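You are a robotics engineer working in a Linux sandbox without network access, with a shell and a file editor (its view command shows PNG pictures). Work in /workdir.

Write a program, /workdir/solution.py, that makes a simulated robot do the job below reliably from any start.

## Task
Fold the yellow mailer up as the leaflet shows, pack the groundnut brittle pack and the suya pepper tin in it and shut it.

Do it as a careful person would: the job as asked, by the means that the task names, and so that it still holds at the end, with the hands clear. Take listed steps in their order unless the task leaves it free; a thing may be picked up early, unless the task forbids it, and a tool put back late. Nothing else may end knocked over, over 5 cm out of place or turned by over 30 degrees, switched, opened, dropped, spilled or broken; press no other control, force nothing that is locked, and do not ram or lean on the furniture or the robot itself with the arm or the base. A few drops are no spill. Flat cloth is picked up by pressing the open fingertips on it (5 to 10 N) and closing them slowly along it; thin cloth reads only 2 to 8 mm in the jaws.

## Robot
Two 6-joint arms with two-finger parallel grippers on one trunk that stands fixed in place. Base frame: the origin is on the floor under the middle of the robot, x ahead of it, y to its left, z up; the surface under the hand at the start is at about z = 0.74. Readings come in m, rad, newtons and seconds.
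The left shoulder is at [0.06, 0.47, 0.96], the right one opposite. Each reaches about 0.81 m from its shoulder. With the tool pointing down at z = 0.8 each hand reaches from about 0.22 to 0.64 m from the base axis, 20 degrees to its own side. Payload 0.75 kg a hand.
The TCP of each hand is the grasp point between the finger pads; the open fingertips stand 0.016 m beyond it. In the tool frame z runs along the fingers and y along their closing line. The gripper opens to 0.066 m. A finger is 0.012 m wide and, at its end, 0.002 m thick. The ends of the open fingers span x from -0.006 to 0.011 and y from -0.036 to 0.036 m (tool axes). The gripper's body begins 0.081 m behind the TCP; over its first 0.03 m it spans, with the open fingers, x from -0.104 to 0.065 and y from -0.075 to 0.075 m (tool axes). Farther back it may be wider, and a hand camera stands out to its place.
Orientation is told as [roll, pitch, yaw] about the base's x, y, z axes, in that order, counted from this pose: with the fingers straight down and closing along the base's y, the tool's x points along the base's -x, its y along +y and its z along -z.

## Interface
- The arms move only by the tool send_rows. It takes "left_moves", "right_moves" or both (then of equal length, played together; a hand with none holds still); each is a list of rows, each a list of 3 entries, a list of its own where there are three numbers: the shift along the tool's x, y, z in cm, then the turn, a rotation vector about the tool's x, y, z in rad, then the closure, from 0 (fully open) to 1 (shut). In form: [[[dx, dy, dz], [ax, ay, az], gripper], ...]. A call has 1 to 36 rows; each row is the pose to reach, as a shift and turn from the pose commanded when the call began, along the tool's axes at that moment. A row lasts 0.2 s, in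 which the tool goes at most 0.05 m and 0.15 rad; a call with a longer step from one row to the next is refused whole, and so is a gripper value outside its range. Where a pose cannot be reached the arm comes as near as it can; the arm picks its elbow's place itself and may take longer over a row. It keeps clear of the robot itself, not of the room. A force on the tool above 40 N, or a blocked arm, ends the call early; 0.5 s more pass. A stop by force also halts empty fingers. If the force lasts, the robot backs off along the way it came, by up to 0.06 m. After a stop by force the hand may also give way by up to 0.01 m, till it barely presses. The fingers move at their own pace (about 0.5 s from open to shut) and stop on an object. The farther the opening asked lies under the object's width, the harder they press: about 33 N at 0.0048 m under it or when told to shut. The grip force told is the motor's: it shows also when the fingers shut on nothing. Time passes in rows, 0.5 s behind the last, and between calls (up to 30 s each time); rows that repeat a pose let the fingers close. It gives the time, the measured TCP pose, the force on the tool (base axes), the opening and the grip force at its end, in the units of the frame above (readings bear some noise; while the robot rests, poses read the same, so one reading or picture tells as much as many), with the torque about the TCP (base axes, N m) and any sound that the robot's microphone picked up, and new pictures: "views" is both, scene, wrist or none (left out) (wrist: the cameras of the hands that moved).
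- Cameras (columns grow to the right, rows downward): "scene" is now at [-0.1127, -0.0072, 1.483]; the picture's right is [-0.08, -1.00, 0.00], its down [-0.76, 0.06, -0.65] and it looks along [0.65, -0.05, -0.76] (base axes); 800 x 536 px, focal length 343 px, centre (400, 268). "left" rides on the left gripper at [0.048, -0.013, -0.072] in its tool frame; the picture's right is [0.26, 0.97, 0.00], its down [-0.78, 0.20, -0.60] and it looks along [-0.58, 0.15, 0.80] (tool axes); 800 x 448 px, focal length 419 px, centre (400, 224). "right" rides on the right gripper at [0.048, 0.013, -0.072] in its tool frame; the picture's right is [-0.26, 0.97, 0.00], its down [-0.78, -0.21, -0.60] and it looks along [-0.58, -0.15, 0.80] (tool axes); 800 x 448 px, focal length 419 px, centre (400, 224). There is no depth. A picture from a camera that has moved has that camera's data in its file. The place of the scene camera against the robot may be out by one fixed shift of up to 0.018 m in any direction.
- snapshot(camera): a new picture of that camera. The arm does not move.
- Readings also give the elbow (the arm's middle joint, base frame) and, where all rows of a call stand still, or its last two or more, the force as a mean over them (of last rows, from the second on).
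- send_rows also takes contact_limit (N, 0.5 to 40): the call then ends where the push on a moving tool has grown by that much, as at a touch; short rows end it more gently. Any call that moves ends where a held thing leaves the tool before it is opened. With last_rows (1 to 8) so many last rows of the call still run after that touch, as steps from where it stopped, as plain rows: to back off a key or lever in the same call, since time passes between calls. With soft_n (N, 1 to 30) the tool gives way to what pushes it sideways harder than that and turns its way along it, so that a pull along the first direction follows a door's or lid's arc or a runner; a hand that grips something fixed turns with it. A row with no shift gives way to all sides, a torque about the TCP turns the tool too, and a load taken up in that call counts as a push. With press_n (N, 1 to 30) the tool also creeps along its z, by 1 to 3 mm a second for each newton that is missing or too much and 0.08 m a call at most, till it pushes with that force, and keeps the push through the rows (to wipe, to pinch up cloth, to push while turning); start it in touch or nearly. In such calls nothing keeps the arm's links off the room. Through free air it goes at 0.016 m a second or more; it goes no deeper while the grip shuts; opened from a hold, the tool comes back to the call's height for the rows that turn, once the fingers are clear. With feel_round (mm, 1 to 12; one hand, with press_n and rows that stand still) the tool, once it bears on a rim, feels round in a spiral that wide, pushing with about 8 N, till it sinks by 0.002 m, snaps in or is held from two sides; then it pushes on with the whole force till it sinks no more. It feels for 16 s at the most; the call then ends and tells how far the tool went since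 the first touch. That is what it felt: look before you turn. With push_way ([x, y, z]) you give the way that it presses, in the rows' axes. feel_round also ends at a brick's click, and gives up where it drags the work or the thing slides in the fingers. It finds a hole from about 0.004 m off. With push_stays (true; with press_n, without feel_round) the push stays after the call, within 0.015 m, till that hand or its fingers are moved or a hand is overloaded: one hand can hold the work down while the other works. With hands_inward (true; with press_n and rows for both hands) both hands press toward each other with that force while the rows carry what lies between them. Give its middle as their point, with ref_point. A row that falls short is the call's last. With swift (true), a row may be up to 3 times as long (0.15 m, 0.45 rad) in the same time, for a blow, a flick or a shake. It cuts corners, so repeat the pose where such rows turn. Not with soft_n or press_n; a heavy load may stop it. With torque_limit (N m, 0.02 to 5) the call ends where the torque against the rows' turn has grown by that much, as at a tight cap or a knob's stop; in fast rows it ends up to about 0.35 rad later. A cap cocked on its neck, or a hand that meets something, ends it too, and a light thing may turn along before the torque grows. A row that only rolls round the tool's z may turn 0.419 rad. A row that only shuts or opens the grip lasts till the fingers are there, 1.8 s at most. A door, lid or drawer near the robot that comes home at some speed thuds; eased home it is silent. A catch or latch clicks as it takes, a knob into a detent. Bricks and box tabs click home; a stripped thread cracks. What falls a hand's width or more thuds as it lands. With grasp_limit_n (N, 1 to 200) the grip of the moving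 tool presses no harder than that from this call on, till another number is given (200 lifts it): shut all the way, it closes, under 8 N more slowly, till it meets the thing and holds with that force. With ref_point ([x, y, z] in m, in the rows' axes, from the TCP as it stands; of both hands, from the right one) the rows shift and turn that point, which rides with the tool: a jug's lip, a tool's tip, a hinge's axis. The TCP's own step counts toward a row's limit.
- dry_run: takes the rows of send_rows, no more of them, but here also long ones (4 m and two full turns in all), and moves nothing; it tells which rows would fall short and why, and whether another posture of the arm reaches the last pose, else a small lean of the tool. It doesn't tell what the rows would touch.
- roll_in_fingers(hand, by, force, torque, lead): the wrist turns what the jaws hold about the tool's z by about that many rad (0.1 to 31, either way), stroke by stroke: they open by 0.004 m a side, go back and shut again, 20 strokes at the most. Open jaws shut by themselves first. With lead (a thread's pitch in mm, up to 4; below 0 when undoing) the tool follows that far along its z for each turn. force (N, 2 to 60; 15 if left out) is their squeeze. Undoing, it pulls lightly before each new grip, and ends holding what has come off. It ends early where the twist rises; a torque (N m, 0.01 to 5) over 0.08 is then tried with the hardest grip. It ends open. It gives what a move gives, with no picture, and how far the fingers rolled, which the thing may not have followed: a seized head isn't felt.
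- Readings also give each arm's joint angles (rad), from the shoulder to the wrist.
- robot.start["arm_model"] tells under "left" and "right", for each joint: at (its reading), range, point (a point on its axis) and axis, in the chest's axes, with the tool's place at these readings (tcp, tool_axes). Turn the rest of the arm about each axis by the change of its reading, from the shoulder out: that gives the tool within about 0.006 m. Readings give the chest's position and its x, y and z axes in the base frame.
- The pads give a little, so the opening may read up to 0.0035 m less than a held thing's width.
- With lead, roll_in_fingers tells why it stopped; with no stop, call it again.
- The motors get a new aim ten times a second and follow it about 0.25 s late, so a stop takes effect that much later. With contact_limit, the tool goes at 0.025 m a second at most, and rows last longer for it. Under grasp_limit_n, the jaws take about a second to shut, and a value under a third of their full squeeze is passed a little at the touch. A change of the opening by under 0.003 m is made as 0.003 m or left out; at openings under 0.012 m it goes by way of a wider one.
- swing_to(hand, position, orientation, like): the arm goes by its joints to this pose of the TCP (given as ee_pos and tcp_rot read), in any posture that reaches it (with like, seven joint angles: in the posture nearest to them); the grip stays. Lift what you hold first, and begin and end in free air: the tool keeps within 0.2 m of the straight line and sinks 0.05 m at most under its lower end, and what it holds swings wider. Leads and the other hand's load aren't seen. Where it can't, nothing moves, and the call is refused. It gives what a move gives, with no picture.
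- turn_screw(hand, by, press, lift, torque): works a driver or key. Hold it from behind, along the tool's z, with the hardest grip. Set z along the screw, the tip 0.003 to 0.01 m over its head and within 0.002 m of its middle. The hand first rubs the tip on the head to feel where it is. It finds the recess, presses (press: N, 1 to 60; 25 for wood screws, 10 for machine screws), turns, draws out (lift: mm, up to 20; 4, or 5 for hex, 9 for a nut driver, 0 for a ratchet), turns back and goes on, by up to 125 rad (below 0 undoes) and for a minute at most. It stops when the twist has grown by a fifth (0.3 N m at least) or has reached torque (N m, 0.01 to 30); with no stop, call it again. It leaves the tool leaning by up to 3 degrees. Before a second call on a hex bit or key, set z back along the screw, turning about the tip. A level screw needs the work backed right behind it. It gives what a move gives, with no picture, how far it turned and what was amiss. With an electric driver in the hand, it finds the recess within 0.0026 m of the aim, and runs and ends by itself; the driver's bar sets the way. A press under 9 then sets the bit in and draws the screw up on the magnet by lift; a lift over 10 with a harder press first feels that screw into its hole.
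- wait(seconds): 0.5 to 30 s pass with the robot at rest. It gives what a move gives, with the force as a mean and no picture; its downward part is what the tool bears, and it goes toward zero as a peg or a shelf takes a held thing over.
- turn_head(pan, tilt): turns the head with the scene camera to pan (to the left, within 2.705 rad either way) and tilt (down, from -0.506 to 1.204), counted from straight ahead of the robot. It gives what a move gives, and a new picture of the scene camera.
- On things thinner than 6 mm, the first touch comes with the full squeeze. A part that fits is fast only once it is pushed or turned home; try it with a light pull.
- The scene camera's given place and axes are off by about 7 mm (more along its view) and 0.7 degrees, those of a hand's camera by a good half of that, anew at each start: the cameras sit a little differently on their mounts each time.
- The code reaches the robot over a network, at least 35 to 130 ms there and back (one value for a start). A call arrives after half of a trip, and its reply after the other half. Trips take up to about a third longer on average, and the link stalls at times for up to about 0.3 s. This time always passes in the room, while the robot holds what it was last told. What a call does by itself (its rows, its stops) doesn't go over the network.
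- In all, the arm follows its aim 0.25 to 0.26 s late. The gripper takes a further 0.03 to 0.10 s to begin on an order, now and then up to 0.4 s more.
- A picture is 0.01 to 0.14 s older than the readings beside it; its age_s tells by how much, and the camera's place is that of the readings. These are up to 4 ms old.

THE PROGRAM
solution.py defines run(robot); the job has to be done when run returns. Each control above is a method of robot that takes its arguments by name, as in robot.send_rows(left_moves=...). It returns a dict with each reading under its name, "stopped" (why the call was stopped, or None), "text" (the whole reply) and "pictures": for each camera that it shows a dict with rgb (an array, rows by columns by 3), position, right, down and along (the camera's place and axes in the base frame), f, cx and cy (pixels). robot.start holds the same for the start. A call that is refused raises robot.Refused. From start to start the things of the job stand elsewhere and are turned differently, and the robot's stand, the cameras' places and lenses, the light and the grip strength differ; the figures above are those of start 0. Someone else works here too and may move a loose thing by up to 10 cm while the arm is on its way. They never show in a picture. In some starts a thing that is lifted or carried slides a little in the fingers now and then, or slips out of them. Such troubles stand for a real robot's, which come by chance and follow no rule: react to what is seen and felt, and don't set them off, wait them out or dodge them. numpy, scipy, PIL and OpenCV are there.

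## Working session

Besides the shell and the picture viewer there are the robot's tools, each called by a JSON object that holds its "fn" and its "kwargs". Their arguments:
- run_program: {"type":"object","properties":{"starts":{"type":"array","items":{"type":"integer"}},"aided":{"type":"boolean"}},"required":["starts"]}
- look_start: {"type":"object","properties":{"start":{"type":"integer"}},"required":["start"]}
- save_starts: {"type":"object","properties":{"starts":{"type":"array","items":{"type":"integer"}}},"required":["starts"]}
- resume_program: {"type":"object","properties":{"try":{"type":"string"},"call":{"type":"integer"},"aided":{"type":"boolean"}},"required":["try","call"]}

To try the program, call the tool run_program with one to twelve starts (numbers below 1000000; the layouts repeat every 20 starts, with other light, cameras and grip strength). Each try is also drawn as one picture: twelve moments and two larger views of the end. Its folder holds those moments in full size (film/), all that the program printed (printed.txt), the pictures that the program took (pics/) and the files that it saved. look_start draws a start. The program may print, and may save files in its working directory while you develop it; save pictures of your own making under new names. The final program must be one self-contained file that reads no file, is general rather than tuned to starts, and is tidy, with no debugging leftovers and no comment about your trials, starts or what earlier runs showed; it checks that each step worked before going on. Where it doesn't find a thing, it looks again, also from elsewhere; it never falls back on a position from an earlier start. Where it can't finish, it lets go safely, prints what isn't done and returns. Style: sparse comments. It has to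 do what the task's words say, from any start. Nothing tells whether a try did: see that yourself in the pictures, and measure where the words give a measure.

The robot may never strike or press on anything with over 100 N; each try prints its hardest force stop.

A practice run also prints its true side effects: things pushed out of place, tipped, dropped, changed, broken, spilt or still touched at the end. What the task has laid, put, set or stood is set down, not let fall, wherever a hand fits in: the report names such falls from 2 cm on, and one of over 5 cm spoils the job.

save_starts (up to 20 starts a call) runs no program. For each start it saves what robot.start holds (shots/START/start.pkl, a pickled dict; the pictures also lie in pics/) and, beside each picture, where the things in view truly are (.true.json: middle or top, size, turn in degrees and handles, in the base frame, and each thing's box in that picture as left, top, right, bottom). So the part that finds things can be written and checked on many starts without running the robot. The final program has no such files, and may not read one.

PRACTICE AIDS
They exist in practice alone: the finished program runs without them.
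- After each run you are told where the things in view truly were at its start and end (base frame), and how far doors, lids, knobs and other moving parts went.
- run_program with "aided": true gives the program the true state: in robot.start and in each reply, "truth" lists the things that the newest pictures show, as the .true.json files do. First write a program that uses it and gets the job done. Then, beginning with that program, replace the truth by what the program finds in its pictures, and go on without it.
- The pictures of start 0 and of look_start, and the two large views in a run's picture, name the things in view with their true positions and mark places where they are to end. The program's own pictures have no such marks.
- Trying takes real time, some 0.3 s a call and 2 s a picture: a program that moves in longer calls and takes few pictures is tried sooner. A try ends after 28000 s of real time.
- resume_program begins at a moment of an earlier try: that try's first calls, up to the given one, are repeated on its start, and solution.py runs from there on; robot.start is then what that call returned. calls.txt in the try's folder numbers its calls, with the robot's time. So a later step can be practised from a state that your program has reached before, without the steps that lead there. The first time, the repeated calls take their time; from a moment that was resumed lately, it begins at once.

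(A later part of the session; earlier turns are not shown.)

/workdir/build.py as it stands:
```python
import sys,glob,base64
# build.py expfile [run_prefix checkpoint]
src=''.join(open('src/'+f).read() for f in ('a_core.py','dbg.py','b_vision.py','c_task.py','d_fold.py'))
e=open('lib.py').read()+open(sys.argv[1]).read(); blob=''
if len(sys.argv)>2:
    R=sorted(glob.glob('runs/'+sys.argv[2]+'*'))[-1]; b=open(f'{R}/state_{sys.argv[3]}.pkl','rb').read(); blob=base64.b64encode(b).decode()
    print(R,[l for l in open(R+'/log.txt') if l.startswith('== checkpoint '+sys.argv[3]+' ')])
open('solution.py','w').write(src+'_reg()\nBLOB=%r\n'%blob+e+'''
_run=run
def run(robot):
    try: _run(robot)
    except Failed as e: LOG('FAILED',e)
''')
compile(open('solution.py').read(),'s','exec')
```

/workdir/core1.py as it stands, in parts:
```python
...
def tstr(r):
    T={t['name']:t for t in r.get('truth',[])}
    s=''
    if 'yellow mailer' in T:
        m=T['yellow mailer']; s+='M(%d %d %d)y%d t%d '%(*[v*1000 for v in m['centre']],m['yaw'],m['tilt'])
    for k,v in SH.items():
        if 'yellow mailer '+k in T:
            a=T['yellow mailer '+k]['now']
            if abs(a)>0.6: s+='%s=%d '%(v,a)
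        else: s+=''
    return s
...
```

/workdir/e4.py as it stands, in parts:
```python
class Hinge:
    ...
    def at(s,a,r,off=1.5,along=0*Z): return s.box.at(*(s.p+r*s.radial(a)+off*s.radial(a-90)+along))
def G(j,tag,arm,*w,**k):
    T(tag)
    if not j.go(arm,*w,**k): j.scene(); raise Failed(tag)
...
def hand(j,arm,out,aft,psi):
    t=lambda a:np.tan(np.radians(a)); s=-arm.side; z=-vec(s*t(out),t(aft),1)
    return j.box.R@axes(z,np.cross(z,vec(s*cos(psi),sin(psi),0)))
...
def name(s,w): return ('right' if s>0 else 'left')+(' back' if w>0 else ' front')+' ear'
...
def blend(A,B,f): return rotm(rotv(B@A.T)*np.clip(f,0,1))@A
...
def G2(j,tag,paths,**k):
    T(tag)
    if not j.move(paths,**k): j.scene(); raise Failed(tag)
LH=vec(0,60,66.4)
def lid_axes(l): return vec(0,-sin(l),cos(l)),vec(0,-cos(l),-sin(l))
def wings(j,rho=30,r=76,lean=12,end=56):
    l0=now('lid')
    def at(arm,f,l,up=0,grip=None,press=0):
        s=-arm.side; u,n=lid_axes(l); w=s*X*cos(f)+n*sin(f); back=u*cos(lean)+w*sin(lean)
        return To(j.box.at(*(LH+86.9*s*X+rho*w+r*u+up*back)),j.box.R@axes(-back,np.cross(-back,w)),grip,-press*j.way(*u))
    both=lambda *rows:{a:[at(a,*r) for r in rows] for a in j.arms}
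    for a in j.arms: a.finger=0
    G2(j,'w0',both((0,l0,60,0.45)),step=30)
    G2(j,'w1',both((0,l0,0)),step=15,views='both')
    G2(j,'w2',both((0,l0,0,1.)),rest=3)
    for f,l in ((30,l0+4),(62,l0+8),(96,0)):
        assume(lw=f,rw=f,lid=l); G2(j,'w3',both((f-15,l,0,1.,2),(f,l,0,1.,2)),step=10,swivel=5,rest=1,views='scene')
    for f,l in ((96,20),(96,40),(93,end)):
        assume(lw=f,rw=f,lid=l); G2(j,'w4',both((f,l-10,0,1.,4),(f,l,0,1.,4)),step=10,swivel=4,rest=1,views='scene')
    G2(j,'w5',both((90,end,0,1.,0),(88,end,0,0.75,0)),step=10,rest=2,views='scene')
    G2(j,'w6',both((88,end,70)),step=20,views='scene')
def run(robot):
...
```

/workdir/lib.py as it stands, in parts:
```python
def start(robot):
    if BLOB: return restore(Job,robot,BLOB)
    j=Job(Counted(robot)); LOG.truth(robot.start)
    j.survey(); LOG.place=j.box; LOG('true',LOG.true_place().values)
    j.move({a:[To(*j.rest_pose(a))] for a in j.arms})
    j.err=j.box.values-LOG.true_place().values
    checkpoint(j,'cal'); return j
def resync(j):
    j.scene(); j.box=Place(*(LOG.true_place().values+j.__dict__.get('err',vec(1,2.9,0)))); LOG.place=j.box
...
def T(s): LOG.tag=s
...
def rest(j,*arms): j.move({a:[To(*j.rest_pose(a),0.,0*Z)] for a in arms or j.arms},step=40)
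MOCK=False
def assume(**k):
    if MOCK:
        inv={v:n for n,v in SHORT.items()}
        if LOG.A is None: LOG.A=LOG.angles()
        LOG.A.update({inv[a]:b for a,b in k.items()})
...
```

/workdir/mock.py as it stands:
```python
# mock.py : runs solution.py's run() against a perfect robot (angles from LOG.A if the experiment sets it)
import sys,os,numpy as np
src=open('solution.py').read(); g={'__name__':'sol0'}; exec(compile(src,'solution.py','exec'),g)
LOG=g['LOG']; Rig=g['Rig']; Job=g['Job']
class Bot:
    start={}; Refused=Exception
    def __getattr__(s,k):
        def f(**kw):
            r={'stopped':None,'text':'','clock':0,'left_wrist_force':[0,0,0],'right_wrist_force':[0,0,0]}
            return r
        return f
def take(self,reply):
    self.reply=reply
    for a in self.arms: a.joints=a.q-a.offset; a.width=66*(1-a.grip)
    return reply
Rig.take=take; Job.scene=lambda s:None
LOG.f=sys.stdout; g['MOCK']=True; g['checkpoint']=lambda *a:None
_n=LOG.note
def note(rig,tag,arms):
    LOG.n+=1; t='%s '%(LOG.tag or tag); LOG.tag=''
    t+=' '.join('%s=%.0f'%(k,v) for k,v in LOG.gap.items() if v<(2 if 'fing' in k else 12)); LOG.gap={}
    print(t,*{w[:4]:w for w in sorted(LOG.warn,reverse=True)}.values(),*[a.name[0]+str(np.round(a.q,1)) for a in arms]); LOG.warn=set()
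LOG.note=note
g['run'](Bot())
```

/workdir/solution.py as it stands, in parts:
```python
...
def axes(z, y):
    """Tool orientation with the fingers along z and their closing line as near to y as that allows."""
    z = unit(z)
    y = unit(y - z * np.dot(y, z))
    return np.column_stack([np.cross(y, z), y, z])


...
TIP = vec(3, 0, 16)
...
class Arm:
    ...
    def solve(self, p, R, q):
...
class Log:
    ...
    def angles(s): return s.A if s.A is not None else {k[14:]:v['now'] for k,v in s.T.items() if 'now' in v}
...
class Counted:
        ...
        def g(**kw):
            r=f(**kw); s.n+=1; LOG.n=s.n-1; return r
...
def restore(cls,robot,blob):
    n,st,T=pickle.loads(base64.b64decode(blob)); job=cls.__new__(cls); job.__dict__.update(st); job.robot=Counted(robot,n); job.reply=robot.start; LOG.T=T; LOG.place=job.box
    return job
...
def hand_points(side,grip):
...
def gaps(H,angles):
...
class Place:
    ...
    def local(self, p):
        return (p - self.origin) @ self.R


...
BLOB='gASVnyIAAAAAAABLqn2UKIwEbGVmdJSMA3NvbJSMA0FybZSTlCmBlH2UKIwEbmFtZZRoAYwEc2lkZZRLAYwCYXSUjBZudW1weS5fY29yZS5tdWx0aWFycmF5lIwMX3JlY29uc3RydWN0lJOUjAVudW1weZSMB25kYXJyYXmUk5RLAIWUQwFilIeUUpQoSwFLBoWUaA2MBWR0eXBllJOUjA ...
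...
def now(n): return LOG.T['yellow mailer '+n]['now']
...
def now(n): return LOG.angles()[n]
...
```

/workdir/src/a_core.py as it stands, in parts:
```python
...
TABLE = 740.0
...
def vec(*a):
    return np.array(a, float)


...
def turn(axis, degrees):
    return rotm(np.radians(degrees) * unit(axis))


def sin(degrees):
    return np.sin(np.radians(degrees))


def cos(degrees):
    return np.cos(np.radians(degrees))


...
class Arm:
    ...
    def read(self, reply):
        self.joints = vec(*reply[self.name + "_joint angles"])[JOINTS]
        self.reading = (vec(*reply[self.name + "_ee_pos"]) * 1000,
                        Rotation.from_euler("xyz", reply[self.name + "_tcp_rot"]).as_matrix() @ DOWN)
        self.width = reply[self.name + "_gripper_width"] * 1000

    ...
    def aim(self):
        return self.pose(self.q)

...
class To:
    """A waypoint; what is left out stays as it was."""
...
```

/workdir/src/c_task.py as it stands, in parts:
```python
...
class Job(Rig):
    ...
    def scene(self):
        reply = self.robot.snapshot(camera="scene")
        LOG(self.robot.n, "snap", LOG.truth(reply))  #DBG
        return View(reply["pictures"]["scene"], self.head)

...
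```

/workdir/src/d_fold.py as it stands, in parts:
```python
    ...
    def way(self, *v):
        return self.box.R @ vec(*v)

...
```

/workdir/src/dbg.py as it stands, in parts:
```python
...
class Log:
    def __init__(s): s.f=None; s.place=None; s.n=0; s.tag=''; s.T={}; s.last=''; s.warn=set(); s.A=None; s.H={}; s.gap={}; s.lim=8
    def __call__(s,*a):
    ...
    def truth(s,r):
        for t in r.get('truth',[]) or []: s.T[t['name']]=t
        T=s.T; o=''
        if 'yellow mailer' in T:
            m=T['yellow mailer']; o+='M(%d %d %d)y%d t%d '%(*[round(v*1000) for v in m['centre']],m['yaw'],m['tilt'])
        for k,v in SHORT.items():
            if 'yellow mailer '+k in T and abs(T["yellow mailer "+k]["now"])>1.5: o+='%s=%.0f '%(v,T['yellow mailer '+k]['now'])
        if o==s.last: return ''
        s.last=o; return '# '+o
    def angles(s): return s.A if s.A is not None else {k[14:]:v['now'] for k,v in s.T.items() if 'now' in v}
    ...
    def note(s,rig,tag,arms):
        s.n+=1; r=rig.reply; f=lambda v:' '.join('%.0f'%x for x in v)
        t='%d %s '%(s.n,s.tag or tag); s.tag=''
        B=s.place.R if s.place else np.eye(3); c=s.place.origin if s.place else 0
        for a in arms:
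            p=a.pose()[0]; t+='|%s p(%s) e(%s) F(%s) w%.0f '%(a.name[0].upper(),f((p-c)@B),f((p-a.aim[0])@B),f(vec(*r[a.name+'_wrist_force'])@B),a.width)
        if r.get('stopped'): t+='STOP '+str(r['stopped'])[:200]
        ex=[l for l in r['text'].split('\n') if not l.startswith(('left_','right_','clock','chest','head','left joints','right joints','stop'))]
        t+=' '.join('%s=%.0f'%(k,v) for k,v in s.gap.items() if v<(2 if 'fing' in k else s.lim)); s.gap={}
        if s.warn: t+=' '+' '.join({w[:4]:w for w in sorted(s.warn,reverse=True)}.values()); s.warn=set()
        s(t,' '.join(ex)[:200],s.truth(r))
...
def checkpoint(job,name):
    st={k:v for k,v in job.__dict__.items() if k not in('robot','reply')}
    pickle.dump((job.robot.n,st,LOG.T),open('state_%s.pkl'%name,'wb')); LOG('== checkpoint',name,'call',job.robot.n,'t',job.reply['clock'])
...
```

```bash
cd /workdir; python3 - <<'E'
s=open('p1.py').read()
s=s.replace("def wings(j,rho=30,r=76,lean=12,end=56):","def wings(j,rho=34,r=76,lean=12,end=56):")
s=s.replace("(62,l0+8),(96,0)):","(62,l0+8),(92,0)):").replace("((96,20),(96,40),(93,end))","((92,20),(92,40),(91,end))")
s=s.replace("G2(j,'w6',both((88,end,70)),step=20,views='scene')","G2(j,'w6',{a:[To(a.aim[0]-a.aim[1][:,2]*38),To(a.aim[0]-a.aim[1][:,2]*45+j.way(-a.side*30,0,50))] for a in j.arms},step=20,views='scene')")
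s+='''
def pack_in(j,arm,nm,x,width,limit):
    t=LOG.T[nm]; p=vec(*t['centre'])*1000; p[2]=TABLE; arm.finger=0
    R1=hand(j,arm,0,-12,90); d=0
    if 'pack' in nm: d=(t['yaw']-(j.box.values[2]+90)+90)%180-90
    R0=turn(Z,d)@R1; z=6
    G(j,'k0',arm,To(p+110*Z,R0,0.,0*Z),To(p+40*Z),step=35,views='wrist')
    G(j,'k1',arm,To(p+z*Z),step=12,rest=1)
    G(j,'k2',arm,To(grip=1.),step=50,rest=6,grasp_limit_n=limit,views='wrist')
    G(j,'k3',arm,To(p+30*Z),To(p+110*Z),To(j.box.at(x-arm.side*110,-12,115),R1),To(j.box.at(x,-17,110)),step=25,views='both')
    G(j,'k4',arm,To(j.box.at(x,4,z+3+8)),step=15)
    G(j,'k5',arm,To(j.box.at(x,4,z+3)),To(load=-2*Z),step=4,rest=1,views='wrist')
    G(j,'k6',arm,To(grip=max(0,1-(width+9)/66),load=0*Z),step=12,rest=2,grasp_limit_n=200)
    G(j,'k7',arm,To(j.box.at(x,-18,115)),step=25,views='both')
    rest(j,arm)
'''
open('p1.py','w').write(s)
E
cat p1.py > e4.py; cat >> e4.py <<'E'
def run(robot):
    j=start(robot); L,R=j.arms
    assume(rt=83,ri=96,lt=83,li=96,lo=90,ro=90)
    pack_in(j,L,'suya pepper tin',-31,54,12)
    pack_in(j,R,'groundnut brittle pack',33,45,6)
    resync(j); checkpoint(j,'packed')
    wings(j); rest(j); resync(j); checkpoint(j,'wings')
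    j.take(j.robot.wait(seconds=15)); j.scene()
E
python3 build.py e4.py 046 tray; python3 mock.py | cut -c1-220
```

```text
runs/046_start12 ['== checkpoint tray call 170 t 468.4\n']
k0  l[ 0.5  0.6  1.6 -0.2  0.8 -2.5]
k1  l[ 0.5  0.7  1.6 -0.2  0.7 -2.5]
k2  l[ 0.5  0.7  1.6 -0.2  0.7 -2.5]
k3  l[ 1.1  0.7  1.2 -0.2  1.2 -1.9]
k4  l[ 1.   0.9  1.2 -0.2  1.  -1.9]
k5  l[ 1.   0.9  1.2 -0.2  1.  -1.9]
k6 l:fing/lt=0 l:fing/li=0 l[ 1.   0.9  1.2 -0.2  1.  -1.9]
k7  l[ 1.1  0.7  1.2 -0.2  1.2 -1.9]
move  l[ 0.5 -0.1  2.1 -0.   1.2 -0.3]
k0  r[ 0.5  0.5  1.8 -0.2  0.7 -2.4]
k1  r[ 0.5  0.6  1.8 -0.2  0.6 -2.4]
k2  r[ 0.5  0.6  1.8 -0.2  0.6 -2.4]
k3  r[ 1.   0.6  1.4 -0.2  1.1 -2.1]
k4  r[ 1.   0.8  1.4 -0.2  0.9 -2.1]
k5  r[ 1.   0.8  1.4 -0.2  0.9 -2.1]
k6  r[ 1.   0.8  1.4 -0.2  0.9 -2.1]
k7  r[ 1.   0.6  1.4 -0.2  1.1 -2.1]
move  r[ 0.5 -0.1  2.1 -0.   1.2 -0.3]
w0  l[ 0.6  0.7  0.9  0.3  1.6 -0.9] r[ 0.6  0.8  0.8  0.3  1.7 -1. ]
w1  l[ 0.6  0.7  1.1  0.3  1.4 -0.9] r[ 0.6  0.7  1.   0.3  1.5 -1. ]
w2 l:fing/lw=0 r:fing/rw=0 l[ 0.6  0.7  1.1  0.3  1.4 -0.9] r[ 0.6  0.7  1.   0.3  1.5 -1. ]
w3 l:fing/lw=0 r:fing/rw=0 l[ 0.7  0.6  1.3  0.2  1.2 -0.3] r[ 0.7  0.6  1.3  0.2  1.2 -0.5]
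w3 l:fing/lw=0 r:fing/rw=0 l[0.8 0.5 1.4 0.  1.1 0.4] r[0.8 0.5 1.4 0.  1.1 0.2]
w3 hands=3 l:fing/lw=0 r:fing/rw=0 l[ 0.9  0.6  1.3 -0.2  1.2  1.1] r[ 0.9  0.5  1.4 -0.2  1.1  0.9]
w4 l:fing/lid=0 l:fing/tuck=0 l:rail/tuck=5 l:fing/lw=0 hands=3 r:fing/lid=0 r:fing/tuck=0 r:rail/tuck=5 r:fing/rw=0 l[ 1.1  0.5  1.6 -0.7  0.9  1.6] r[ 1.1  0.4  1.7 -0.7  0.8  1.5]
w4 l:fing/lid=0 l:fing/tuck=0 l:rail/tuck=4 l:fing/lw=0 hands=3 r:fing/lid=0 r:fing/tuck=0 r:rail/tuck=4 r:fing/rw=0 l[ 1.3  0.6  1.8 -1.2  1.   2.1] r[ 1.2  0.5  1.9 -1.3  0.8  2.2]
w4 l:fing/lid=1 l:fing/tuck=0 l:rail/tuck=5 l:fing/lw=0 hands=6 r:fing/lid=1 r:fing/tuck=0 r:rail/tuck=5 r:fing/rw=0 l[ 1.4  0.7  1.8 -1.5  1.2  2.5] r[ 1.3  0.6  2.  -1.6  1.1  2.6]
w5 l:fing/lw=0 hands=7 r:fing/rw=0 l[ 1.4  0.7  1.8 -1.5  1.2  2.4] r[ 1.3  0.6  2.  -1.7  1.1  2.6]
w6 hands=11 l[ 1.5  0.5  2.  -1.4  1.2  2.4] r[ 1.4  0.4  2.2 -1.5  1.1  2.5]
move  l[ 0.5 -0.1  2.1 -0.   1.2 -0.3] r[ 0.5 -0.1  2.1 -0.   1.2 -0.3]
```

```bash
cd /workdir; sed -i "s/'suya pepper tin',-31/'suya pepper tin',-29/; s/'groundnut brittle pack',33/'groundnut brittle pack',34/" e4.py; python3 build.py e4.py 046 tray
```

```text
runs/046_start12 ['== checkpoint tray call 170 t 468.4\n']
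```

{"fn": "resume_program", "kwargs": {"try": "runs/046_start12", "call": 170, "aided": true}}

```text
start 12: the program ran to its end; ended at 562 s after 34 calls; force stops 0; side effects: brittle pack broken; picture: runs/047_start12/film.png
truly, at the start (base frame, m): yellow mailer middle [0.306, 0.016, 0.741], turned -81.0 degrees; groundnut brittle pack middle [0.485, -0.273, 0.749], turned -5.0 degrees; yellow mailer inside top [0.309, 0.016, 0.743], turned -81.0 degrees; suya pepper tin middle [0.513, 0.244, 0.749], turned 33.0 degrees; yellow mailer left back ear middle [0.375, 0.15, 0.741], turned to 0.0 degrees (shut 90.0, open 0.0); yellow mailer left lid wing middle [0.467, 0.155, 0.741], turned to 0.0 degrees (shut 90.0, open 0.0); yellow mailer right outer wall middle [0.327, -0.113, 0.741], turned to -0.0 degrees (shut 90.0, open 0.0); yellow mailer left outer wall middle [0.284, 0.145, 0.741], turned to -0.0 degrees (shut 90.0, open 0.0); yellow mailer right wall top middle [0.333, -0.149, 0.741], turned to 0.0 degrees (shut 90.0, open 0.0); yellow mailer back wall middle [0.396, 0.031, 0.741], turned to -0.0 degrees (shut 90.0, open 0.0); yellow mailer left wall top middle [0.278, 0.18, 0.741], turned to 0.0 degrees (shut 90.0, open 0.0); yellow mailer right inner wall middle [0.339, -0.184, 0.741], turned to 0.0 degrees (shut 90.0, open 0.0); yellow mailer right back ear middle [0.414, -0.089, 0.741], turned to 0.0 degrees (shut 90.0, open 0.0); yellow mailer lid middle [0.485, 0.045, 0.741], turned to -0.0 degrees (shut 90.0, open 0.0); yellow mailer left inner wall middle [0.273, 0.215, 0.741], turned to 0.0 degrees (shut 90.0, open 0.0); yellow mailer right front ear middle [0.236, -0.119, 0.741], turned to -0.0 degrees (shut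 90.0, open 0.0)
truly, at the end (base frame, m): yellow mailer middle [0.375, -0.012, 0.741], turned -87.0 degrees; groundnut brittle pack middle [0.385, -0.045, 0.752], turned 4.0 degrees; yellow mailer inside top [0.379, -0.012, 0.743], turned -87.0 degrees; suya pepper tin middle [0.38, 0.018, 0.752], turned 33.0 degrees; yellow mailer right lid wing middle [0.391, -0.101, 0.848], turned to 83.4 degrees (shut 90.0, open 0.0); yellow mailer right wall top middle [0.381, -0.107, 0.807], turned to 83.2 degrees (shut 90.0, open 0.0); yellow mailer left lid wing middle [0.381, 0.079, 0.848], turned to 82.5 degrees (shut 90.0, open 0.0); yellow mailer right outer wall middle [0.381, -0.11, 0.774], turned to 89.6 degrees (shut 90.0, open 0.0); yellow mailer left wall top middle [0.37, 0.083, 0.807], turned to 82.5 degrees (shut 90.0, open 0.0); yellow mailer right inner wall middle [0.381, -0.103, 0.775], turned to 96.1 degrees (shut 90.0, open 0.0); yellow mailer right back ear middle [0.413, -0.105, 0.772], turned to 89.5 degrees (shut 90.0, open 0.0); yellow mailer left outer wall middle [0.369, 0.087, 0.774], turned to 89.6 degrees (shut 90.0, open 0.0); yellow mailer left inner wall middle [0.37, 0.08, 0.775], turned to 96.8 degrees (shut 90.0, open 0.0); yellow mailer tuck flap middle [0.37, -0.012, 0.936], turned to -1.1 degrees (shut 90.0, open 0.0); yellow mailer lid middle [0.408, -0.01, 0.858], turned to 24.9 degrees (shut 90.0, open 0.0); yellow mailer front wall middle [0.316, -0.015, 0.774], turned to 89.5 degrees (shut 90.0, open 0.0)
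truly, parts that move: yellow mailer left back ear turns from 90 (shut) to 0 (open) degrees: 0 at the start, 0 to 90.9 on the way, 89.5 at the end; yellow mailer left lid wing turns from 90 (shut) to 0 (open) degrees: 0 at the start, 0 to 90 on the way, 82.5 at the end; yellow mailer right outer wall turns from 90 (shut) to 0 (open) degrees: -0 at the start, -0 to 90 on the way, 89.6 at the end; yellow mailer left outer wall turns from 90 (shut) to 0 (open) degrees: -0 at the start, -0 to 90.4 on the way, 89.6 at the end; yellow mailer right wall top turns from 90 (shut) to 0 (open) degrees: 0 at the start, 0 to 83.2 on the way, 83.2 at the end; yellow mailer back wall turns from 90 (shut) to 0 (open) degrees: -0 at the start, -0 to 89.2 on the way, 89.2 at the end; yellow mailer left wall top turns from 90 (shut) to 0 (open) degrees: 0 at the start, 0 to 99.2 on the way, 82.5 at the end; yellow mailer right inner wall turns from 90 (shut) to 0 (open) degrees: 0 at the start, 0 to 100.1 on the way, 96.1 at the end
```

```bash
cd /workdir; ./lg "" 260; cat runs/047_start12/printed.txt | tail -5
```

```text
171 k0 |L p(-249 153 42) e(0 1 2) F(1 2 3) w66   # M(370 -13 741)y-87 t0 F=89 B=89 lid=-14 lfe=90 rfe=90 lbe=90 rbe=90 lo=90 lt=82 li=97 ro=90 rt=83 ri=96 
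172 k1 |L p(-249 152 7) e(-0 -0 1) F(1 2 2) w66   
173 k2 |L p(-249 152 5) e(-0 -0 -1) F(-0 -3 4) w51   
174 k3 |L p(-29 -19 108) e(0 -2 -2) F(-8 -4 -2) w51   
175 k4 |L p(-28 4 18) e(1 -0 1) F(-8 -5 2) w51   
176 k5 |L p(-27 4 8) e(2 0 -1) F(-4 -2 1) w51   
177 k6 |L p(-27 5 8) e(2 1 -1) F(-5 -1 1) w63   
178 k7 |L p(-28 -18 117) e(1 0 2) F(-1 0 -4) w63   
179 move |L p(-344 -26 191) e(0 0 1) F(3 5 -0) w66   
180 k0 |R p(267 98 39) e(1 0 -1) F(-0 1 2) w66   
181 k1 |R p(267 98 5) e(1 -0 -1) F(-0 2 3) w66   
182 k2 |R p(267 96 3) e(1 -2 -3) F(2 -2 3) w43   
183 k3 |R p(33 -20 108) e(-1 -3 -2) F(8 -4 -1) w43   
184 k4 |R p(34 4 17) e(-0 -0 -0) F(5 -4 2) w43   
185 k5 |R p(32 5 8) e(-2 1 -1) F(2 -2 3) w43   
186 k6 |R p(32 5 9) e(-2 1 0) F(2 -2 2) w54   
187 k7 |R p(33 -19 116) e(-1 -1 1) F(-0 0 -5) w54   
188 move |R p(315 -59 191) e(0 1 1) F(-3 6 -1) w66   
189 snap 
== checkpoint packed call 189 t 521.0
190 w0 |L p(-133 92 197) e(1 -1 -0) F(-8 -10 -2) w36 |R p(133 90 197) e(-0 -2 0) F(6 -10 -2) w36   
191 w1 |L p(-120 79 142) e(1 0 2) F(1 2 3) w36 |R p(122 77 144) e(1 -1 3) F(-2 4 2) w36   
192 w2 |L p(-120 78 140) e(1 -0 0) F(-2 -1 3) w2 |R p(122 77 141) e(1 -2 1) F(-4 7 4) w2   # M(370 -13 741)y-87 t0 F=89 B=89 lid=-13 lfe=90 rfe=90 lbe=90 rbe=90 lo=90 lt=82 li=97 ro=90 rt=83 ri=96 
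193 w3 |L p(-118 56 143) e(-2 -0 -1) F(8 9 -1) w2 |R p(116 56 145) e(-1 -0 0) F(-7 10 0) w2   # M(370 -12 742)y-86 t0 F=89 B=89 lid=-10 lfe=90 rfe=90 lbe=90 rbe=90 lo=90 lt=82 li=97 ro=90 rt=83 ri=96 lw=29 rw=29 
194 w3 |L p(-103 39 145) e(0 1 0) F(-6 -5 1) w2 |R p(102 37 147) e(-1 -1 2) F(5 -5 -2) w2   # M(373 -13 742)y-87 t0 F=89 B=89 lid=-7 lfe=90 rfe=90 lbe=90 rbe=90 lo=90 lt=82 li=97 ro=90 rt=83 ri=96 lw=61 rw=61 
195 w3 |L p(-86 25 141) e(0 -1 -1) F(-7 -6 -1) w2 |R p(83 25 142) e(-2 -1 0) F(7 -6 3) w2 hands=3  # M(373 -13 741)y-86 t0 F=89 B=89 lfe=90 rfe=90 lbe=90 rbe=90 lo=90 lt=82 li=97 ro=90 rt=83 ri=96 lw=90 rw=92 
196 w4 |L p(-86 2 124) e(-0 0 -2) F(11 3 -1) w2 |R p(85 2 125) e(-1 -0 -1) F(-9 3 0) w2 hands=3  # M(374 -13 741)y-86 t0 F=89 B=89 lid=18 lfe=90 rfe=90 lbe=90 rbe=90 lo=90 lt=82 li=97 ro=90 rt=83 ri=96 lw=90 rw=91 
197 w4 |L p(-86 -12 102) e(-0 3 -1) F(2 -1 5) w2 |R p(85 -13 102) e(-0 2 -1) F(-3 1 3) w2 hands=3  # M(375 -12 742)y-86 t0 F=89 B=89 lid=38 lfe=90 rfe=90 lbe=90 rbe=90 lo=90 lt=82 li=97 ro=90 rt=83 ri=96 lw=90 rw=91 
198 w4 |L p(-87 -19 80) e(-0 3 -1) F(-4 -0 3) w2 |R p(87 -21 79) e(1 1 -1) F(-4 1 2) w2 hands=6  # M(375 -12 742)y-87 t0 F=90 B=89 lid=54 lfe=90 rfe=90 lbe=90 rbe=90 lo=90 lt=82 li=97 ro=90 rt=83 ri=96 lw=90 rw=89 
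199 w5 |L p(-89 -21 81) e(-1 1 0) F(7 1 -6) w17 |R p(89 -23 79) e(0 -1 -2) F(-5 1 -6) w17 hands=7  # M(375 -12 741)y-87 t0 F=90 B=89 lid=25 lfe=90 rfe=90 lbe=90 rbe=90 lo=90 lt=82 li=97 ro=90 rt=83 ri=96 lw=82 rw=83 
200 w6 |L p(-118 -62 147) e(1 1 -0) F(6 3 -5) w17 |R p(118 -64 147) e(-0 -0 -0) F(-5 1 -5) w17   
201 move |L p(-344 -25 191) e(0 1 1) F(-4 -5 -2) w66 |R p(313 -60 192) e(-2 0 2) F(2 -6 -2) w66   
202 snap 
== checkpoint wings call 202 t 546.3
204 snap 
```

View /workdir/runs/047_start12/film.png

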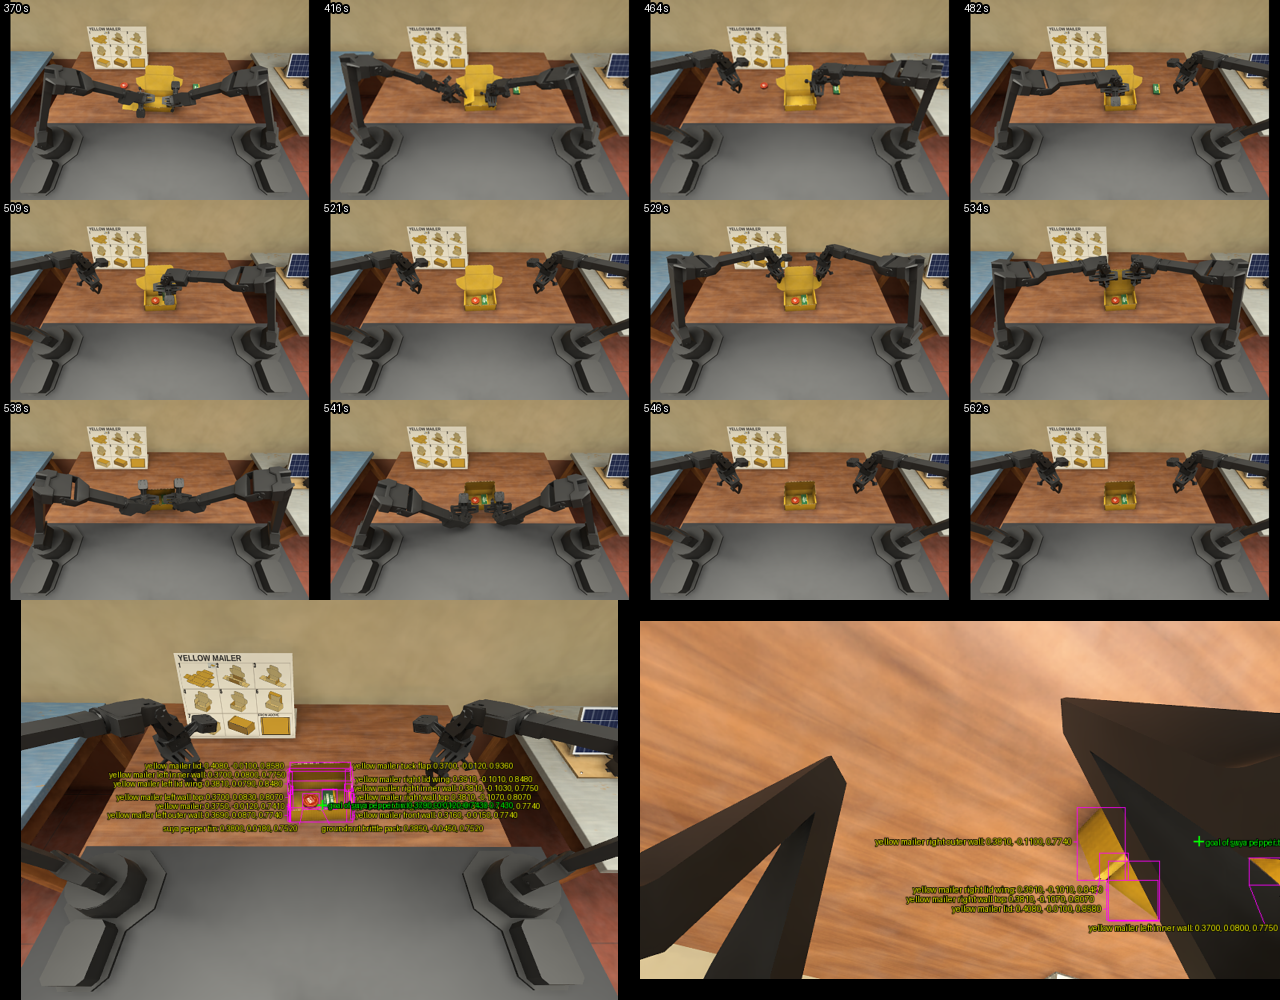

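```bash
cd /workdir
cat o2.py; cat opt.py | head -40
```

```text
import sys,itertools,numpy as np
from scipy.spatial import cKDTree
src=open('solution.py').read(); g={'__name__':'sol0'}; exec(compile(src,'solution.py','exec'),g); globals().update({k:v for k,v in g.items() if k!='__name__'})
class B: start={}; Refused=Exception
j=restore(Job,B(),BLOB); L,R=j.arms
A=dict(LOG.angles()); A.update({'right wall top':90,'right inner wall':90,'back wall':88})
def pts(arm,p,Rm,grip,finger):
    tip=TIP+finger*(1-grip)*33*Y
    return {k:j.box.local(v@Rm.T+p-Rm@tip) for k,v in hand_points(arm.side,grip).items()}
Lp=[]
for x,z,o,a,gr in ((82,61,45,0,.09),(72,57,30,-15,.09),(60,49,12,-26,.09),(59,36,3,-28,.2),(66,24,0,-28,.4)):
    Rm=hand(j,L,o,a,-90); f=-np.sign(j.way(-1,0,0)@Rm[:,1]); Lp+=list(pts(L,j.box.at(-x,-5,z),Rm,gr,f).values())
T_=cKDTree(np.vstack(Lp)); res=[]
for x,y,o,a,psi in itertools.product((25,35,45,55),(-20,0,20),(5,12,20),(-18,-8),(180,135,90,-90,-135)):
    Rm=hand(j,R,o,a,psi); H=pts(R,j.box.at(x,y,4.5),Rm,1.,0)
    H2={('f' if k=='fing' else k):v for k,v in H.items()}; G_={k:v for k,v in gaps(H2,A).items() if k!='f/base'}
    k=min(G_,key=G_.get); h=T_.query(np.vstack(list(H.values())))[0].min()
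    res.append((round(min(G_[k],h/2.2),1),x,y,o,a,psi,k,round(G_[k]),round(h)))
for r in sorted(res)[::-1][:8]: print(r)
# offline pose search: evaluate(poses) -> min margin
import sys,numpy as np
src=open('solution.py').read(); g={'__name__':'sol0'}; exec(compile(src,'solution.py','exec'),g); globals().update({k:v for k,v in g.items() if not k.startswith("__")})
from scipy.spatial import cKDTree
class B: start={}; Refused=Exception
j=restore(Job,B(),BLOB); j.box=Place(352,0,-90); ARM=j.right; INV={v:n for n,v in SHORT.items()}
for a in j.arms: a.offset=a.offset*0
def H(out,aft,psi,s=1):
    t=lambda a:np.tan(np.radians(a)); z=-unit(vec(s*t(out),t(aft),1)); return j.box.R@axes(z,np.cross(z,vec(s*cos(psi),sin(psi),0)))
def pts(tip,R,grip=1.,finger=0,side=-1):
    p=tip-R@(TIP+finger*(1-grip)*33*Y); return p,{k:j.box.local(v@R.T+p) for k,v in hand_points(side,grip).items()}
def evaluate(poses,other=None,fing=(),verbose=False):
    tree=cKDTree(np.vstack(list(other.values()))) if other else None
    q=vec(.5,-.1,2.1,0,1.2,-.3); worst={}; P0,R0=ARM.chain(q)[:2]; qs=[]
    def put(k,v): worst[k]=min(v,worst.get(k,99))
    for i,(tip,R,grip,finger,angs) in enumerate(poses):
        p,Hd=pts(tip,R,grip,finger)
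        if i==0:
            for f in (.25,.5,.75): q=ARM.solve(P0+(p-P0)*f,rotm(rotv(R@R0.T)*f)@R0,q)
        q=ARM.solve(p,R,q); qs.append(q)
        put('reach',30-10*np.linalg.norm(ARM.chain(q)[0]-p)); put('lim',60*np.minimum(q-ARM.limits[:,0],ARM.limits[:,1]-q)[[0,2,3,4,5]].min()); put('sh',100*(1.22-q[1])); put('elbow',40*(q[2]-.3)); put('sing',100*(abs(q[4])-.15))
        A=np.vstack([v for k,v in Hd.items() if k!='fing']); put('table',A[:,2].min()-3)
        W=j.box.points(A); put('deck',np.hypot(np.maximum(W[:,0]-172,0),np.maximum(W[:,2]-833,0)).min()-14)
        if tree: put('hands',min(tree.query(A[::2],distance_upper_bound=70)[0].min()-15,55))
        for an in angs:
            for n,(Rr,t) in fold({INV[k]:v for k,v in an.items()}).items():
                S=SHORT.get(n,n)
                if S[0]=='l' and S!='lid' or S in('base','rt'): continue
                Q=((np.vstack([A,Hd['fing']]) if S in fing else A)-t)@Rr; ij=np.clip(np.int32(Q[:,:2]+[350.5,250.5]),0,699)
                put(S,np.hypot(_SD[n][ij[:,1],ij[:,0]],np.maximum(abs(Q[:,2]-1.5)-1.5,0)).min())
    if verbose: print({k:round(v) for k,v in sorted(worst.items(),key=lambda x:x[1])[:7]}); print(np.round(qs[0],1),np.round(qs[len(qs)//2],1),np.round(qs[-1],1))
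    v=np.array(list(worst.values())); return -4*np.log(np.exp(-np.maximum(v,-200)/4).sum())
gaps({'x':np.zeros((1,3))},{})
def search(f,x0,sig,n=250,seed=0):
    r=np.random.default_rng(seed); x=np.array(x0,float); b=f(x); sig=np.array(sig,float)
    for i in range(n):
        y=x+sig*r.normal(size=len(x))*(r.random(len(x))<.6)*(1-.8*i/n); v=f(y)
        if v>b: x,b=y,v
    print(np.round(x),round(b,1)); f(x,True); return x
def blend(A,Bm,f): return rotm(rotv(Bm@A.T)*np.clip(f,0,1))@A
```

```bash
cd /workdir; cat >> p1.py <<'E'
def tuck_at(l,t,r,off=0.):
    u,n=lid_axes(l); u2,n2=lid_axes(l+t); return LH+114.5*u+r*u2-off*n2
def tuck_fold(j,top=96,r=38,x=66,psi=1):
    l=now('lid')
    def at(arm,t,away=0,grip=None):
        s=-arm.side; u,n=lid_axes(l+t); z=-s*X
        return To(j.box.at(*(tuck_at(l,t,r)+s*(x+away)*X)),j.box.R@axes(z,np.cross(z,psi*u)),grip,0*Z)
    both=lambda *rows:{a:[at(a,*r) for r in rows] for a in j.arms}
    for a in j.arms: a.finger=0
    G2(j,'t0',both((0,70,0.5)),step=30)
    G2(j,'t1',both((0,0)),step=15,views='both')
    G2(j,'t2',both((0,0,1.)),rest=3)
    for t in (35,70,top):
        assume(tuck=t); G2(j,'t3',both((t-15,),(t,)),step=10,swivel=5,rest=1,views='scene')
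    assume(tuck=45)
    G2(j,'t4',both((70,),(45,)),step=10,swivel=6,rest=1,views='scene')
    G2(j,'t5',both((45,0,0.6),(45,80)),step=15,views='scene')
E
cat p1.py > e4.py; cat >> e4.py <<'E'
def run(robot):
    j=start(robot); L,R=j.arms
    tuck_fold(j,psi=1); rest(j); assume(tuck=0)
    tuck_fold(j,psi=-1); rest(j)
E
python3 build.py e4.py 047 wings; python3 mock.py | cut -c1-220
cat > o3.py <<'E'
import sys,itertools,numpy as np
from scipy.spatial import cKDTree
src=open('solution.py').read(); g={'__name__':'sol0'}; exec(compile(src,'solution.py','exec'),g); globals().update({k:v for k,v in g.items() if k!='__name__'})
class B: start={}; Refused=Exception
j=restore(Job,B(),BLOB); L,R=j.arms
A=dict(LOG.angles())
def pts(arm,p,Rm,grip,finger):
    tip=TIP+finger*(1-grip)*33*Y
    return {k:j.box.local(v@Rm.T+p-Rm@tip) for k,v in hand_points(arm.side,grip).items()}
res=[]
for x in (-35,-20,0):
  Rp=[]
  for l,t,a in ((25,45,-25),(55,50,-12),(57,80,-15),(60,112,-8),(70,100,0)):
    Rm=hand(j,R,14,a,0); f=-np.sign(j.way(0,1,0)@Rm[:,1]); Rp+=list(pts(R,j.box.at(*(tuck_at(l,t,42,1.5)+x*X)),Rm,0.,f).values())
  T_=cKDTree(np.vstack(Rp))
  for o,a,psi in itertools.product((40,50,60),(10,22,35),(-90,-45,0,45,90,135,180)):
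    Rm=hand(j,L,o,a,psi); p=j.box.at(x,66,54); H=pts(L,p,Rm,1.,0)
    P0,R0=L.aim; q=L.q
    for f in np.linspace(0,1,8): q=L.solve(P0+(p-P0)*f-blend(R0,Rm,f)@TIP,blend(R0,Rm,f),q)
    lim=np.minimum(q-L.limits[:,0],L.limits[:,1]-q).min()
    if lim<.15 or q[2]<.5: continue
    G_={}
    for l,t in ((25,45),(55,50),(70,100)):
        for k,v in gaps(H,dict(A,**{'lid':l,'tuck flap':t})).items(): G_[k]=min(v,G_.get(k,99))
    k=min(G_,key=G_.get); h=T_.query(np.vstack(list(H.values())))[0].min(); fy=H['fing'][H['fing'][:,2]<68][:,1].min()
    res.append((round(min(G_[k],h/2.2),1),x,o,a,psi,k,round(G_[k]),round(h),round(fy),np.round(q,1)))
for r in sorted(res,key=lambda r:-r[0])[:14]: print(r)
E
python3 o3.py
```

```text
runs/047_start12 ['== checkpoint wings call 202 t 546.3\n']
t0  l[0.4 0.4 2.2 2.  1.4 0. ] r[0.3 0.5 2.1 1.8 1.4 0.1]
t1  l[0.6 0.5 2.1 2.1 1.2 0. ] r[0.5 0.5 2.  1.9 1.3 0.1]
t2  l[0.6 0.5 2.1 2.1 1.2 0. ] r[0.5 0.5 2.  1.9 1.3 0.1]
t3 l:fing/tuck=0 r:fing/tuck=0 l[ 0.6  0.5  2.1  2.2  1.3 -0.6] r[ 0.5  0.5  2.1  2.   1.3 -0.6]
t3 l:fing/tuck=0 r:fing/tuck=0 l[ 0.6  0.6  2.1  2.2  1.3 -1.3] r[ 0.5  0.6  2.1  2.   1.4 -1.2]
t3 l:fing/tuck=0 r:fing/tuck=0 l:fing/lw=1 r:fing/rw=1 l[ 0.6  0.6  2.1  2.2  1.3 -1.8] r[ 0.5  0.7  2.   2.   1.4 -1.7]
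t4 l:fing/tuck=0 r:fing/tuck=0 l[ 0.6  0.5  2.1  2.2  1.3 -0.8] r[ 0.5  0.6  2.1  2.   1.3 -0.7]
t5  l[ 0.4  0.5  2.3  2.   1.4 -0.9] r[ 0.3  0.5  2.2  1.8  1.5 -0.8]
move  l[ 0.5 -0.1  2.1 -0.   1.2 -0.3] r[ 0.5 -0.1  2.1 -0.   1.2 -0.3]
t0  REACH left 0 [ 0.4  0.3  2.3  2.   1.3 -3. ] l[ 0.4  0.4  2.2  2.   1.3 -3.1] r[ 0.3  0.5  2.1  1.8  1.4 -3. ]
t1  REACH left 0 [ 0.5  0.4  2.2  2.   1.3 -3.1] l[ 0.6  0.5  2.1  2.1  1.2 -3.1] r[ 0.5  0.5  2.   1.9  1.3 -3. ]
t2 l:fing/tuck=0 r:fing/tuck=0 REACH left 0 [ 0.6  0.5  2.1  2.1  1.2 -3.1] l[ 0.6  0.5  2.1  2.1  1.2 -3.1] r[ 0.5  0.5  2.   1.9  1.3 -3. ]
t3 l:fing/tuck=0 r:fing/tuck=0 REACH left 0 [ 0.6  0.5  2.1  2.1  1.2 -3.2] l[ 0.6  0.5  2.1  2.2  1.3 -3.8] r[ 0.5  0.5  2.1  2.   1.3 -3.7]
t3 l:fing/tuck=0 r:fing/tuck=0 REACH left 0 [ 0.6  0.5  2.1  2.2  1.3 -3.9] l[ 0.6  0.6  2.1  2.2  1.3 -4.5] r[ 0.5  0.6  2.1  2.   1.4 -4.4]
t3 l:fing/tuck=0 r:fing/tuck=0 l:fing/lw=2 r:fing/rw=1 REACH left 0 [ 0.6  0.6  2.1  2.2  1.3 -4.5] l[ 0.6  0.6  2.1  2.2  1.3 -4.9] r[ 0.5  0.7  2.1  2.   1.4 -4.9]
t4 l:fing/tuck=0 r:fing/tuck=0 REACH left 0 [ 0.6  0.5  2.1  2.2  1.3 -4. ] l[ 0.6  0.5  2.1  2.2  1.3 -4. ] r[ 0.5  0.5  2.1  2.   1.3 -3.9]
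t5  REACH left 0 [ 0.4  0.5  2.3  2.   1.4 -4. ] l[ 0.4  0.5  2.3  2.   1.4 -4. ] r[ 0.3  0.5  2.2  1.8  1.5 -3.9]
move  REACH left 0 [ 0.4  0.1  2.5  2.2  1.  -3.7] l[ 0.5 -0.1  2.1 -0.   1.2 -0.3] r[ 0.5 -0.1  2.1 -0.   1.2 -0.3]
(np.float64(22.0), -35, 60, 35, 0, 'rail/lw', 27, 48, 58, array([ 0.5,  1. ,  1.3,  1.3,  1.1, -1.4]))
(np.float64(22.0), -35, 60, 35, 180, 'rail/lw', 26, 48, 57, array([0.5, 1. , 1.3, 1.3, 1.1, 1.7]))
(np.float64(20.5), -35, 50, 35, 180, 'rail/lid', 25, 45, 61, array([0.6, 1. , 1.1, 1. , 1.2, 1.9]))
(np.float64(20.1), -35, 60, 35, -90, 'cam/lw', 21, 44, 62, array([ 0.5,  1. ,  1.2,  1.3,  1.1, -0.4]))
(np.float64(20.0), -35, 60, 35, -45, 'cam/lw', 27, 44, 60, array([ 0.5,  1. ,  1.2,  1.3,  1.1, -0.7]))
(np.float64(19.3), -35, 50, 35, 0, 'rail/lid', 26, 43, 62, array([ 0.6,  1. ,  1.1,  1. ,  1.2, -1.2]))
(np.float64(18.6), -35, 50, 35, -90, 'cam/lid', 19, 43, 63, array([ 0.6,  1. ,  1.1,  1. ,  1.2, -0.1]))
(np.float64(18.5), -35, 50, 35, -45, 'cam/lid', 27, 41, 61, array([ 0.6,  1. ,  1.1,  1. ,  1.2, -0.5]))
(np.float64(17.9), -35, 60, 22, -45, 'rail/lid', 18, 40, 57, array([ 0.6,  0.9,  1.4,  1.4,  1. , -0.9]))
(np.float64(17.5), -35, 60, 22, 180, 'rail/lw', 17, 41, 51, array([0.6, 0.9, 1.4, 1.4, 1. , 1.4]))
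(np.float64(17.2), -35, 60, 35, 45, 'rail/lo', 40, 38, 58, array([ 0.5,  1. ,  1.3,  1.3,  1.1, -2.9]))
(np.float64(17.2), -20, 60, 35, 45, 'rail/lo', 28, 38, 58, array([ 0.6,  1. ,  1.2,  1.3,  1.1, -2.8]))
(np.float64(16.3), -20, 50, 35, 180, 'rail/lid', 16, 45, 61, array([0.6, 1. , 1. , 1. , 1.2, 2. ]))
(np.float64(16.1), -35, 60, 10, 180, 'rail/lw', 16, 35, 42, array([0.6, 0.8, 1.6, 1.5, 0.8, 1.1]))
```

```bash
cd /workdir; python3 - <<'E'
s=open('p1.py').read()
s=s.replace("step=12,rest=2,grasp_limit_n=200)\n    G(j,'k7',arm,To(j.box.at(x,-18,115)),step=25,views='both')","step=12,rest=4)\n    G(j,'k7',arm,To(j.box.at(x,-18,115)),step=25,views='both',grasp_limit_n=200)")
s+='''
def shut(j,x=-32,k=6.):
    L,R=j.arms; L.finger=0; l0,t0=(25,45) if MOCK else (now('lid'),now('tuck flap'))
    S=hand(j,L,52,35,-70); P=lambda y,z=52:j.box.at(x,y,z)
    R.finger=-np.sign(j.way(0,1,0)@hand(j,R,14,0,0)[:,1])
    def die(l,t,r,gap,push=True):
        p=tuck_at(l,t,r,1.5); n=lid_axes(l)[1]
        a=min(np.arange(-32,14.),key=lambda a:abs((LH-p-66*vec(0,cos(a),-sin(a)))@n-1.5-gap))
        f=push*k*max(0,t-t0+3)/r*lid_axes(l+t)[1]
        if push: f=f-1.*Z
        return To(j.box.at(*(p+x*X)),hand(j,R,14,a,0),0.,j.way(*f)),To(load=j.way(0,-0.8*max(0,f[1]),0))
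    d,_=die(l0,t0,44,20,False); p,Q=d.values[:2]
    G2(j,'d0',{R:[To(p+45*Z,Q,0.,0*Z),To(p+10*Z)],L:[To(P(85)-S[:,2]*70,S,1.,0*Z),To(P(80))]},step=30)
    G(j,'d1',L,To(P(66)),step=8,rest=1,views='scene')
    for l,t,r,gap in ((40,t0+2,44,12),(54,t0+8,44,8),(56,75,44,5),(56,95,43,2),(56,113,42,0),(63,112,36,-1),(70,106,27,-2)):
        assume(lid=l,tuck=t); a,b=die(l,t,r,gap); LOG('want',l,t); G2(j,'d2',{R:[a],L:[b]},step=10,swivel=5,rest=1,views='scene')
    checkpoint(j,'entered')
    G2(j,'d3',{R:[To(j.box.at(x,-60,76),hand(j,R,14,3,0),load=-5*Z)],L:[To(load=0*Z)]},step=8,rest=1,views='scene')
    G2(j,'d4',{R:[To(j.box.at(x,-66,90),load=0*Z),To(j.box.at(x,-75,150))],L:[To(P(80)),To(P(85)-S[:,2]*70)]},step=15,rest=1,views='scene')
'''
open('p1.py','w').write(s)
s=open('src/dbg.py').read()
s=s.replace("w%.0f '%(a.name[0].upper(),f((p-c)@B),f((p-a.aim[0])@B),f(vec(*r[a.name+'_wrist_force'])@B),a.width)","w%.0f/%.0f '%(a.name[0].upper(),f((p-c)@B),f((p-a.aim[0])@B),f(vec(*r[a.name+'_wrist_force'])@B),a.width,r[a.name+'_gripper_force'])")
s=s.replace("""if 'yellow mailer '+k in T and abs(T["yellow mailer "+k]["now"])>1.5: o+='%s=%.0f '%(v,T['yellow mailer '+k]['now'])""",
"""if 'yellow mailer '+k in T:
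                a=round(T['yellow mailer '+k]['now'])
                if abs(a-s.seen.get(v,0))>=1: o+='%s=%d '%(v,a); s.seen[v]=a""")
s=s.replace("s.f=None; s.place=None;","s.seen={}; s.f=None; s.place=None;")
s=s.replace("        if o==s.last: return ''\n        s.last=o; return '# '+o","        h=o.split('t',1)[0]\n        if h==s.last: o=o.split(' ',4)[-1]\n        s.last=h; return '# '+o if o else ''")
open('src/dbg.py','w').write(s)
E
cat p1.py > e4.py; cat >> e4.py <<'E'
def run(robot):
    j=start(robot); L,R=j.arms
    assume(rt=83,ri=96,lt=83,li=96,lo=90,ro=90)
    pack_in(j,L,'suya pepper tin',-29,54,12)
    pack_in(j,R,'groundnut brittle pack',34,45,6)
    resync(j); checkpoint(j,'packed')
    wings(j); rest(j); assume(lid=25,lw=83,rw=83); resync(j); checkpoint(j,'wings')
    tuck_fold(j); rest(j); resync(j); checkpoint(j,'tuck')
    shut(j); rest(j)
    j.take(j.robot.wait(seconds=15)); j.scene()
E
python3 build.py e4.py 046 tray; python3 mock.py | tail -22| cut -c1-220
```

```text
runs/046_start12 ['== checkpoint tray call 170 t 468.4\n']
t4 l:fing/tuck=0 r:fing/tuck=0 l[ 0.6  0.5  2.1  2.2  1.3 -0.8] r[ 0.5  0.6  2.1  2.   1.4 -0.8]
t5  l[ 0.4  0.5  2.3  2.   1.4 -0.9] r[ 0.3  0.5  2.2  1.8  1.5 -0.8]
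move  l[ 0.5 -0.1  2.1 -0.   1.2 -0.3] r[ 0.5 -0.1  2.1 -0.   1.2 -0.3]
d0  REACH right 4 [ 0.9  1.   0.4  0.3  1.8 -0.6] r[ 0.9  0.9  0.5  0.3  1.7 -0.7] l[ 0.5  1.   1.   1.1  1.2 -0.3]
d1 l:fing/B=0 l:fing/lid=2 l[ 0.6  1.   1.1  1.1  1.2 -0.3]
want 40 47
d2 l:fing/B=0 l:fing/lid=2 r[ 1.   0.7  1.   0.3  1.3 -0.7] l[ 0.6  1.   1.1  1.1  1.2 -0.3]
want 54 53
d2 l:fing/B=0 r[ 1.1  0.6  1.3  0.1  1.  -0.6] l[ 0.6  1.   1.1  1.1  1.2 -0.3]
want 56 75
d2 l:fing/B=0 r[ 1.1  0.6  1.4 -0.1  0.8 -0.5] l[ 0.6  1.   1.1  1.1  1.2 -0.3]
want 56 95
d2 l:fing/B=0 r[ 1.1  0.6  1.3 -0.   0.9 -0.6] l[ 0.6  1.   1.1  1.1  1.2 -0.3]
want 56 113
d2 l:fing/B=0 r[ 1.   0.7  1.2  0.1  1.  -0.7] l[ 0.6  1.   1.1  1.1  1.2 -0.3]
want 63 112
d2 r:fing/tuck=1 l:fing/B=0 l:fing/lid=2 r[ 1.   0.7  1.2  0.1  1.  -0.7] l[ 0.6  1.   1.1  1.1  1.2 -0.3]
want 70 106
d2 r:fing/tuck=0 l:fing/B=0 l:fing/lid=2 r[ 1.   0.7  1.2  0.1  1.  -0.7] l[ 0.6  1.   1.1  1.1  1.2 -0.3]
d3 r:fing/lid=0 l:fing/B=0 l:fing/lid=2 r[ 1.   0.8  1.2  0.2  1.  -0.7] l[ 0.6  1.   1.1  1.1  1.2 -0.3]
d4 r:fing/lid=0 r[ 1.   0.7  1.1  0.2  1.2 -0.7] l[ 0.4  1.   1.   1.   1.3 -0.3]
move  l[ 0.5 -0.1  2.1 -0.   1.2 -0.3] r[ 0.4 -0.1  2.  -0.   1.2 -0.4]
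```

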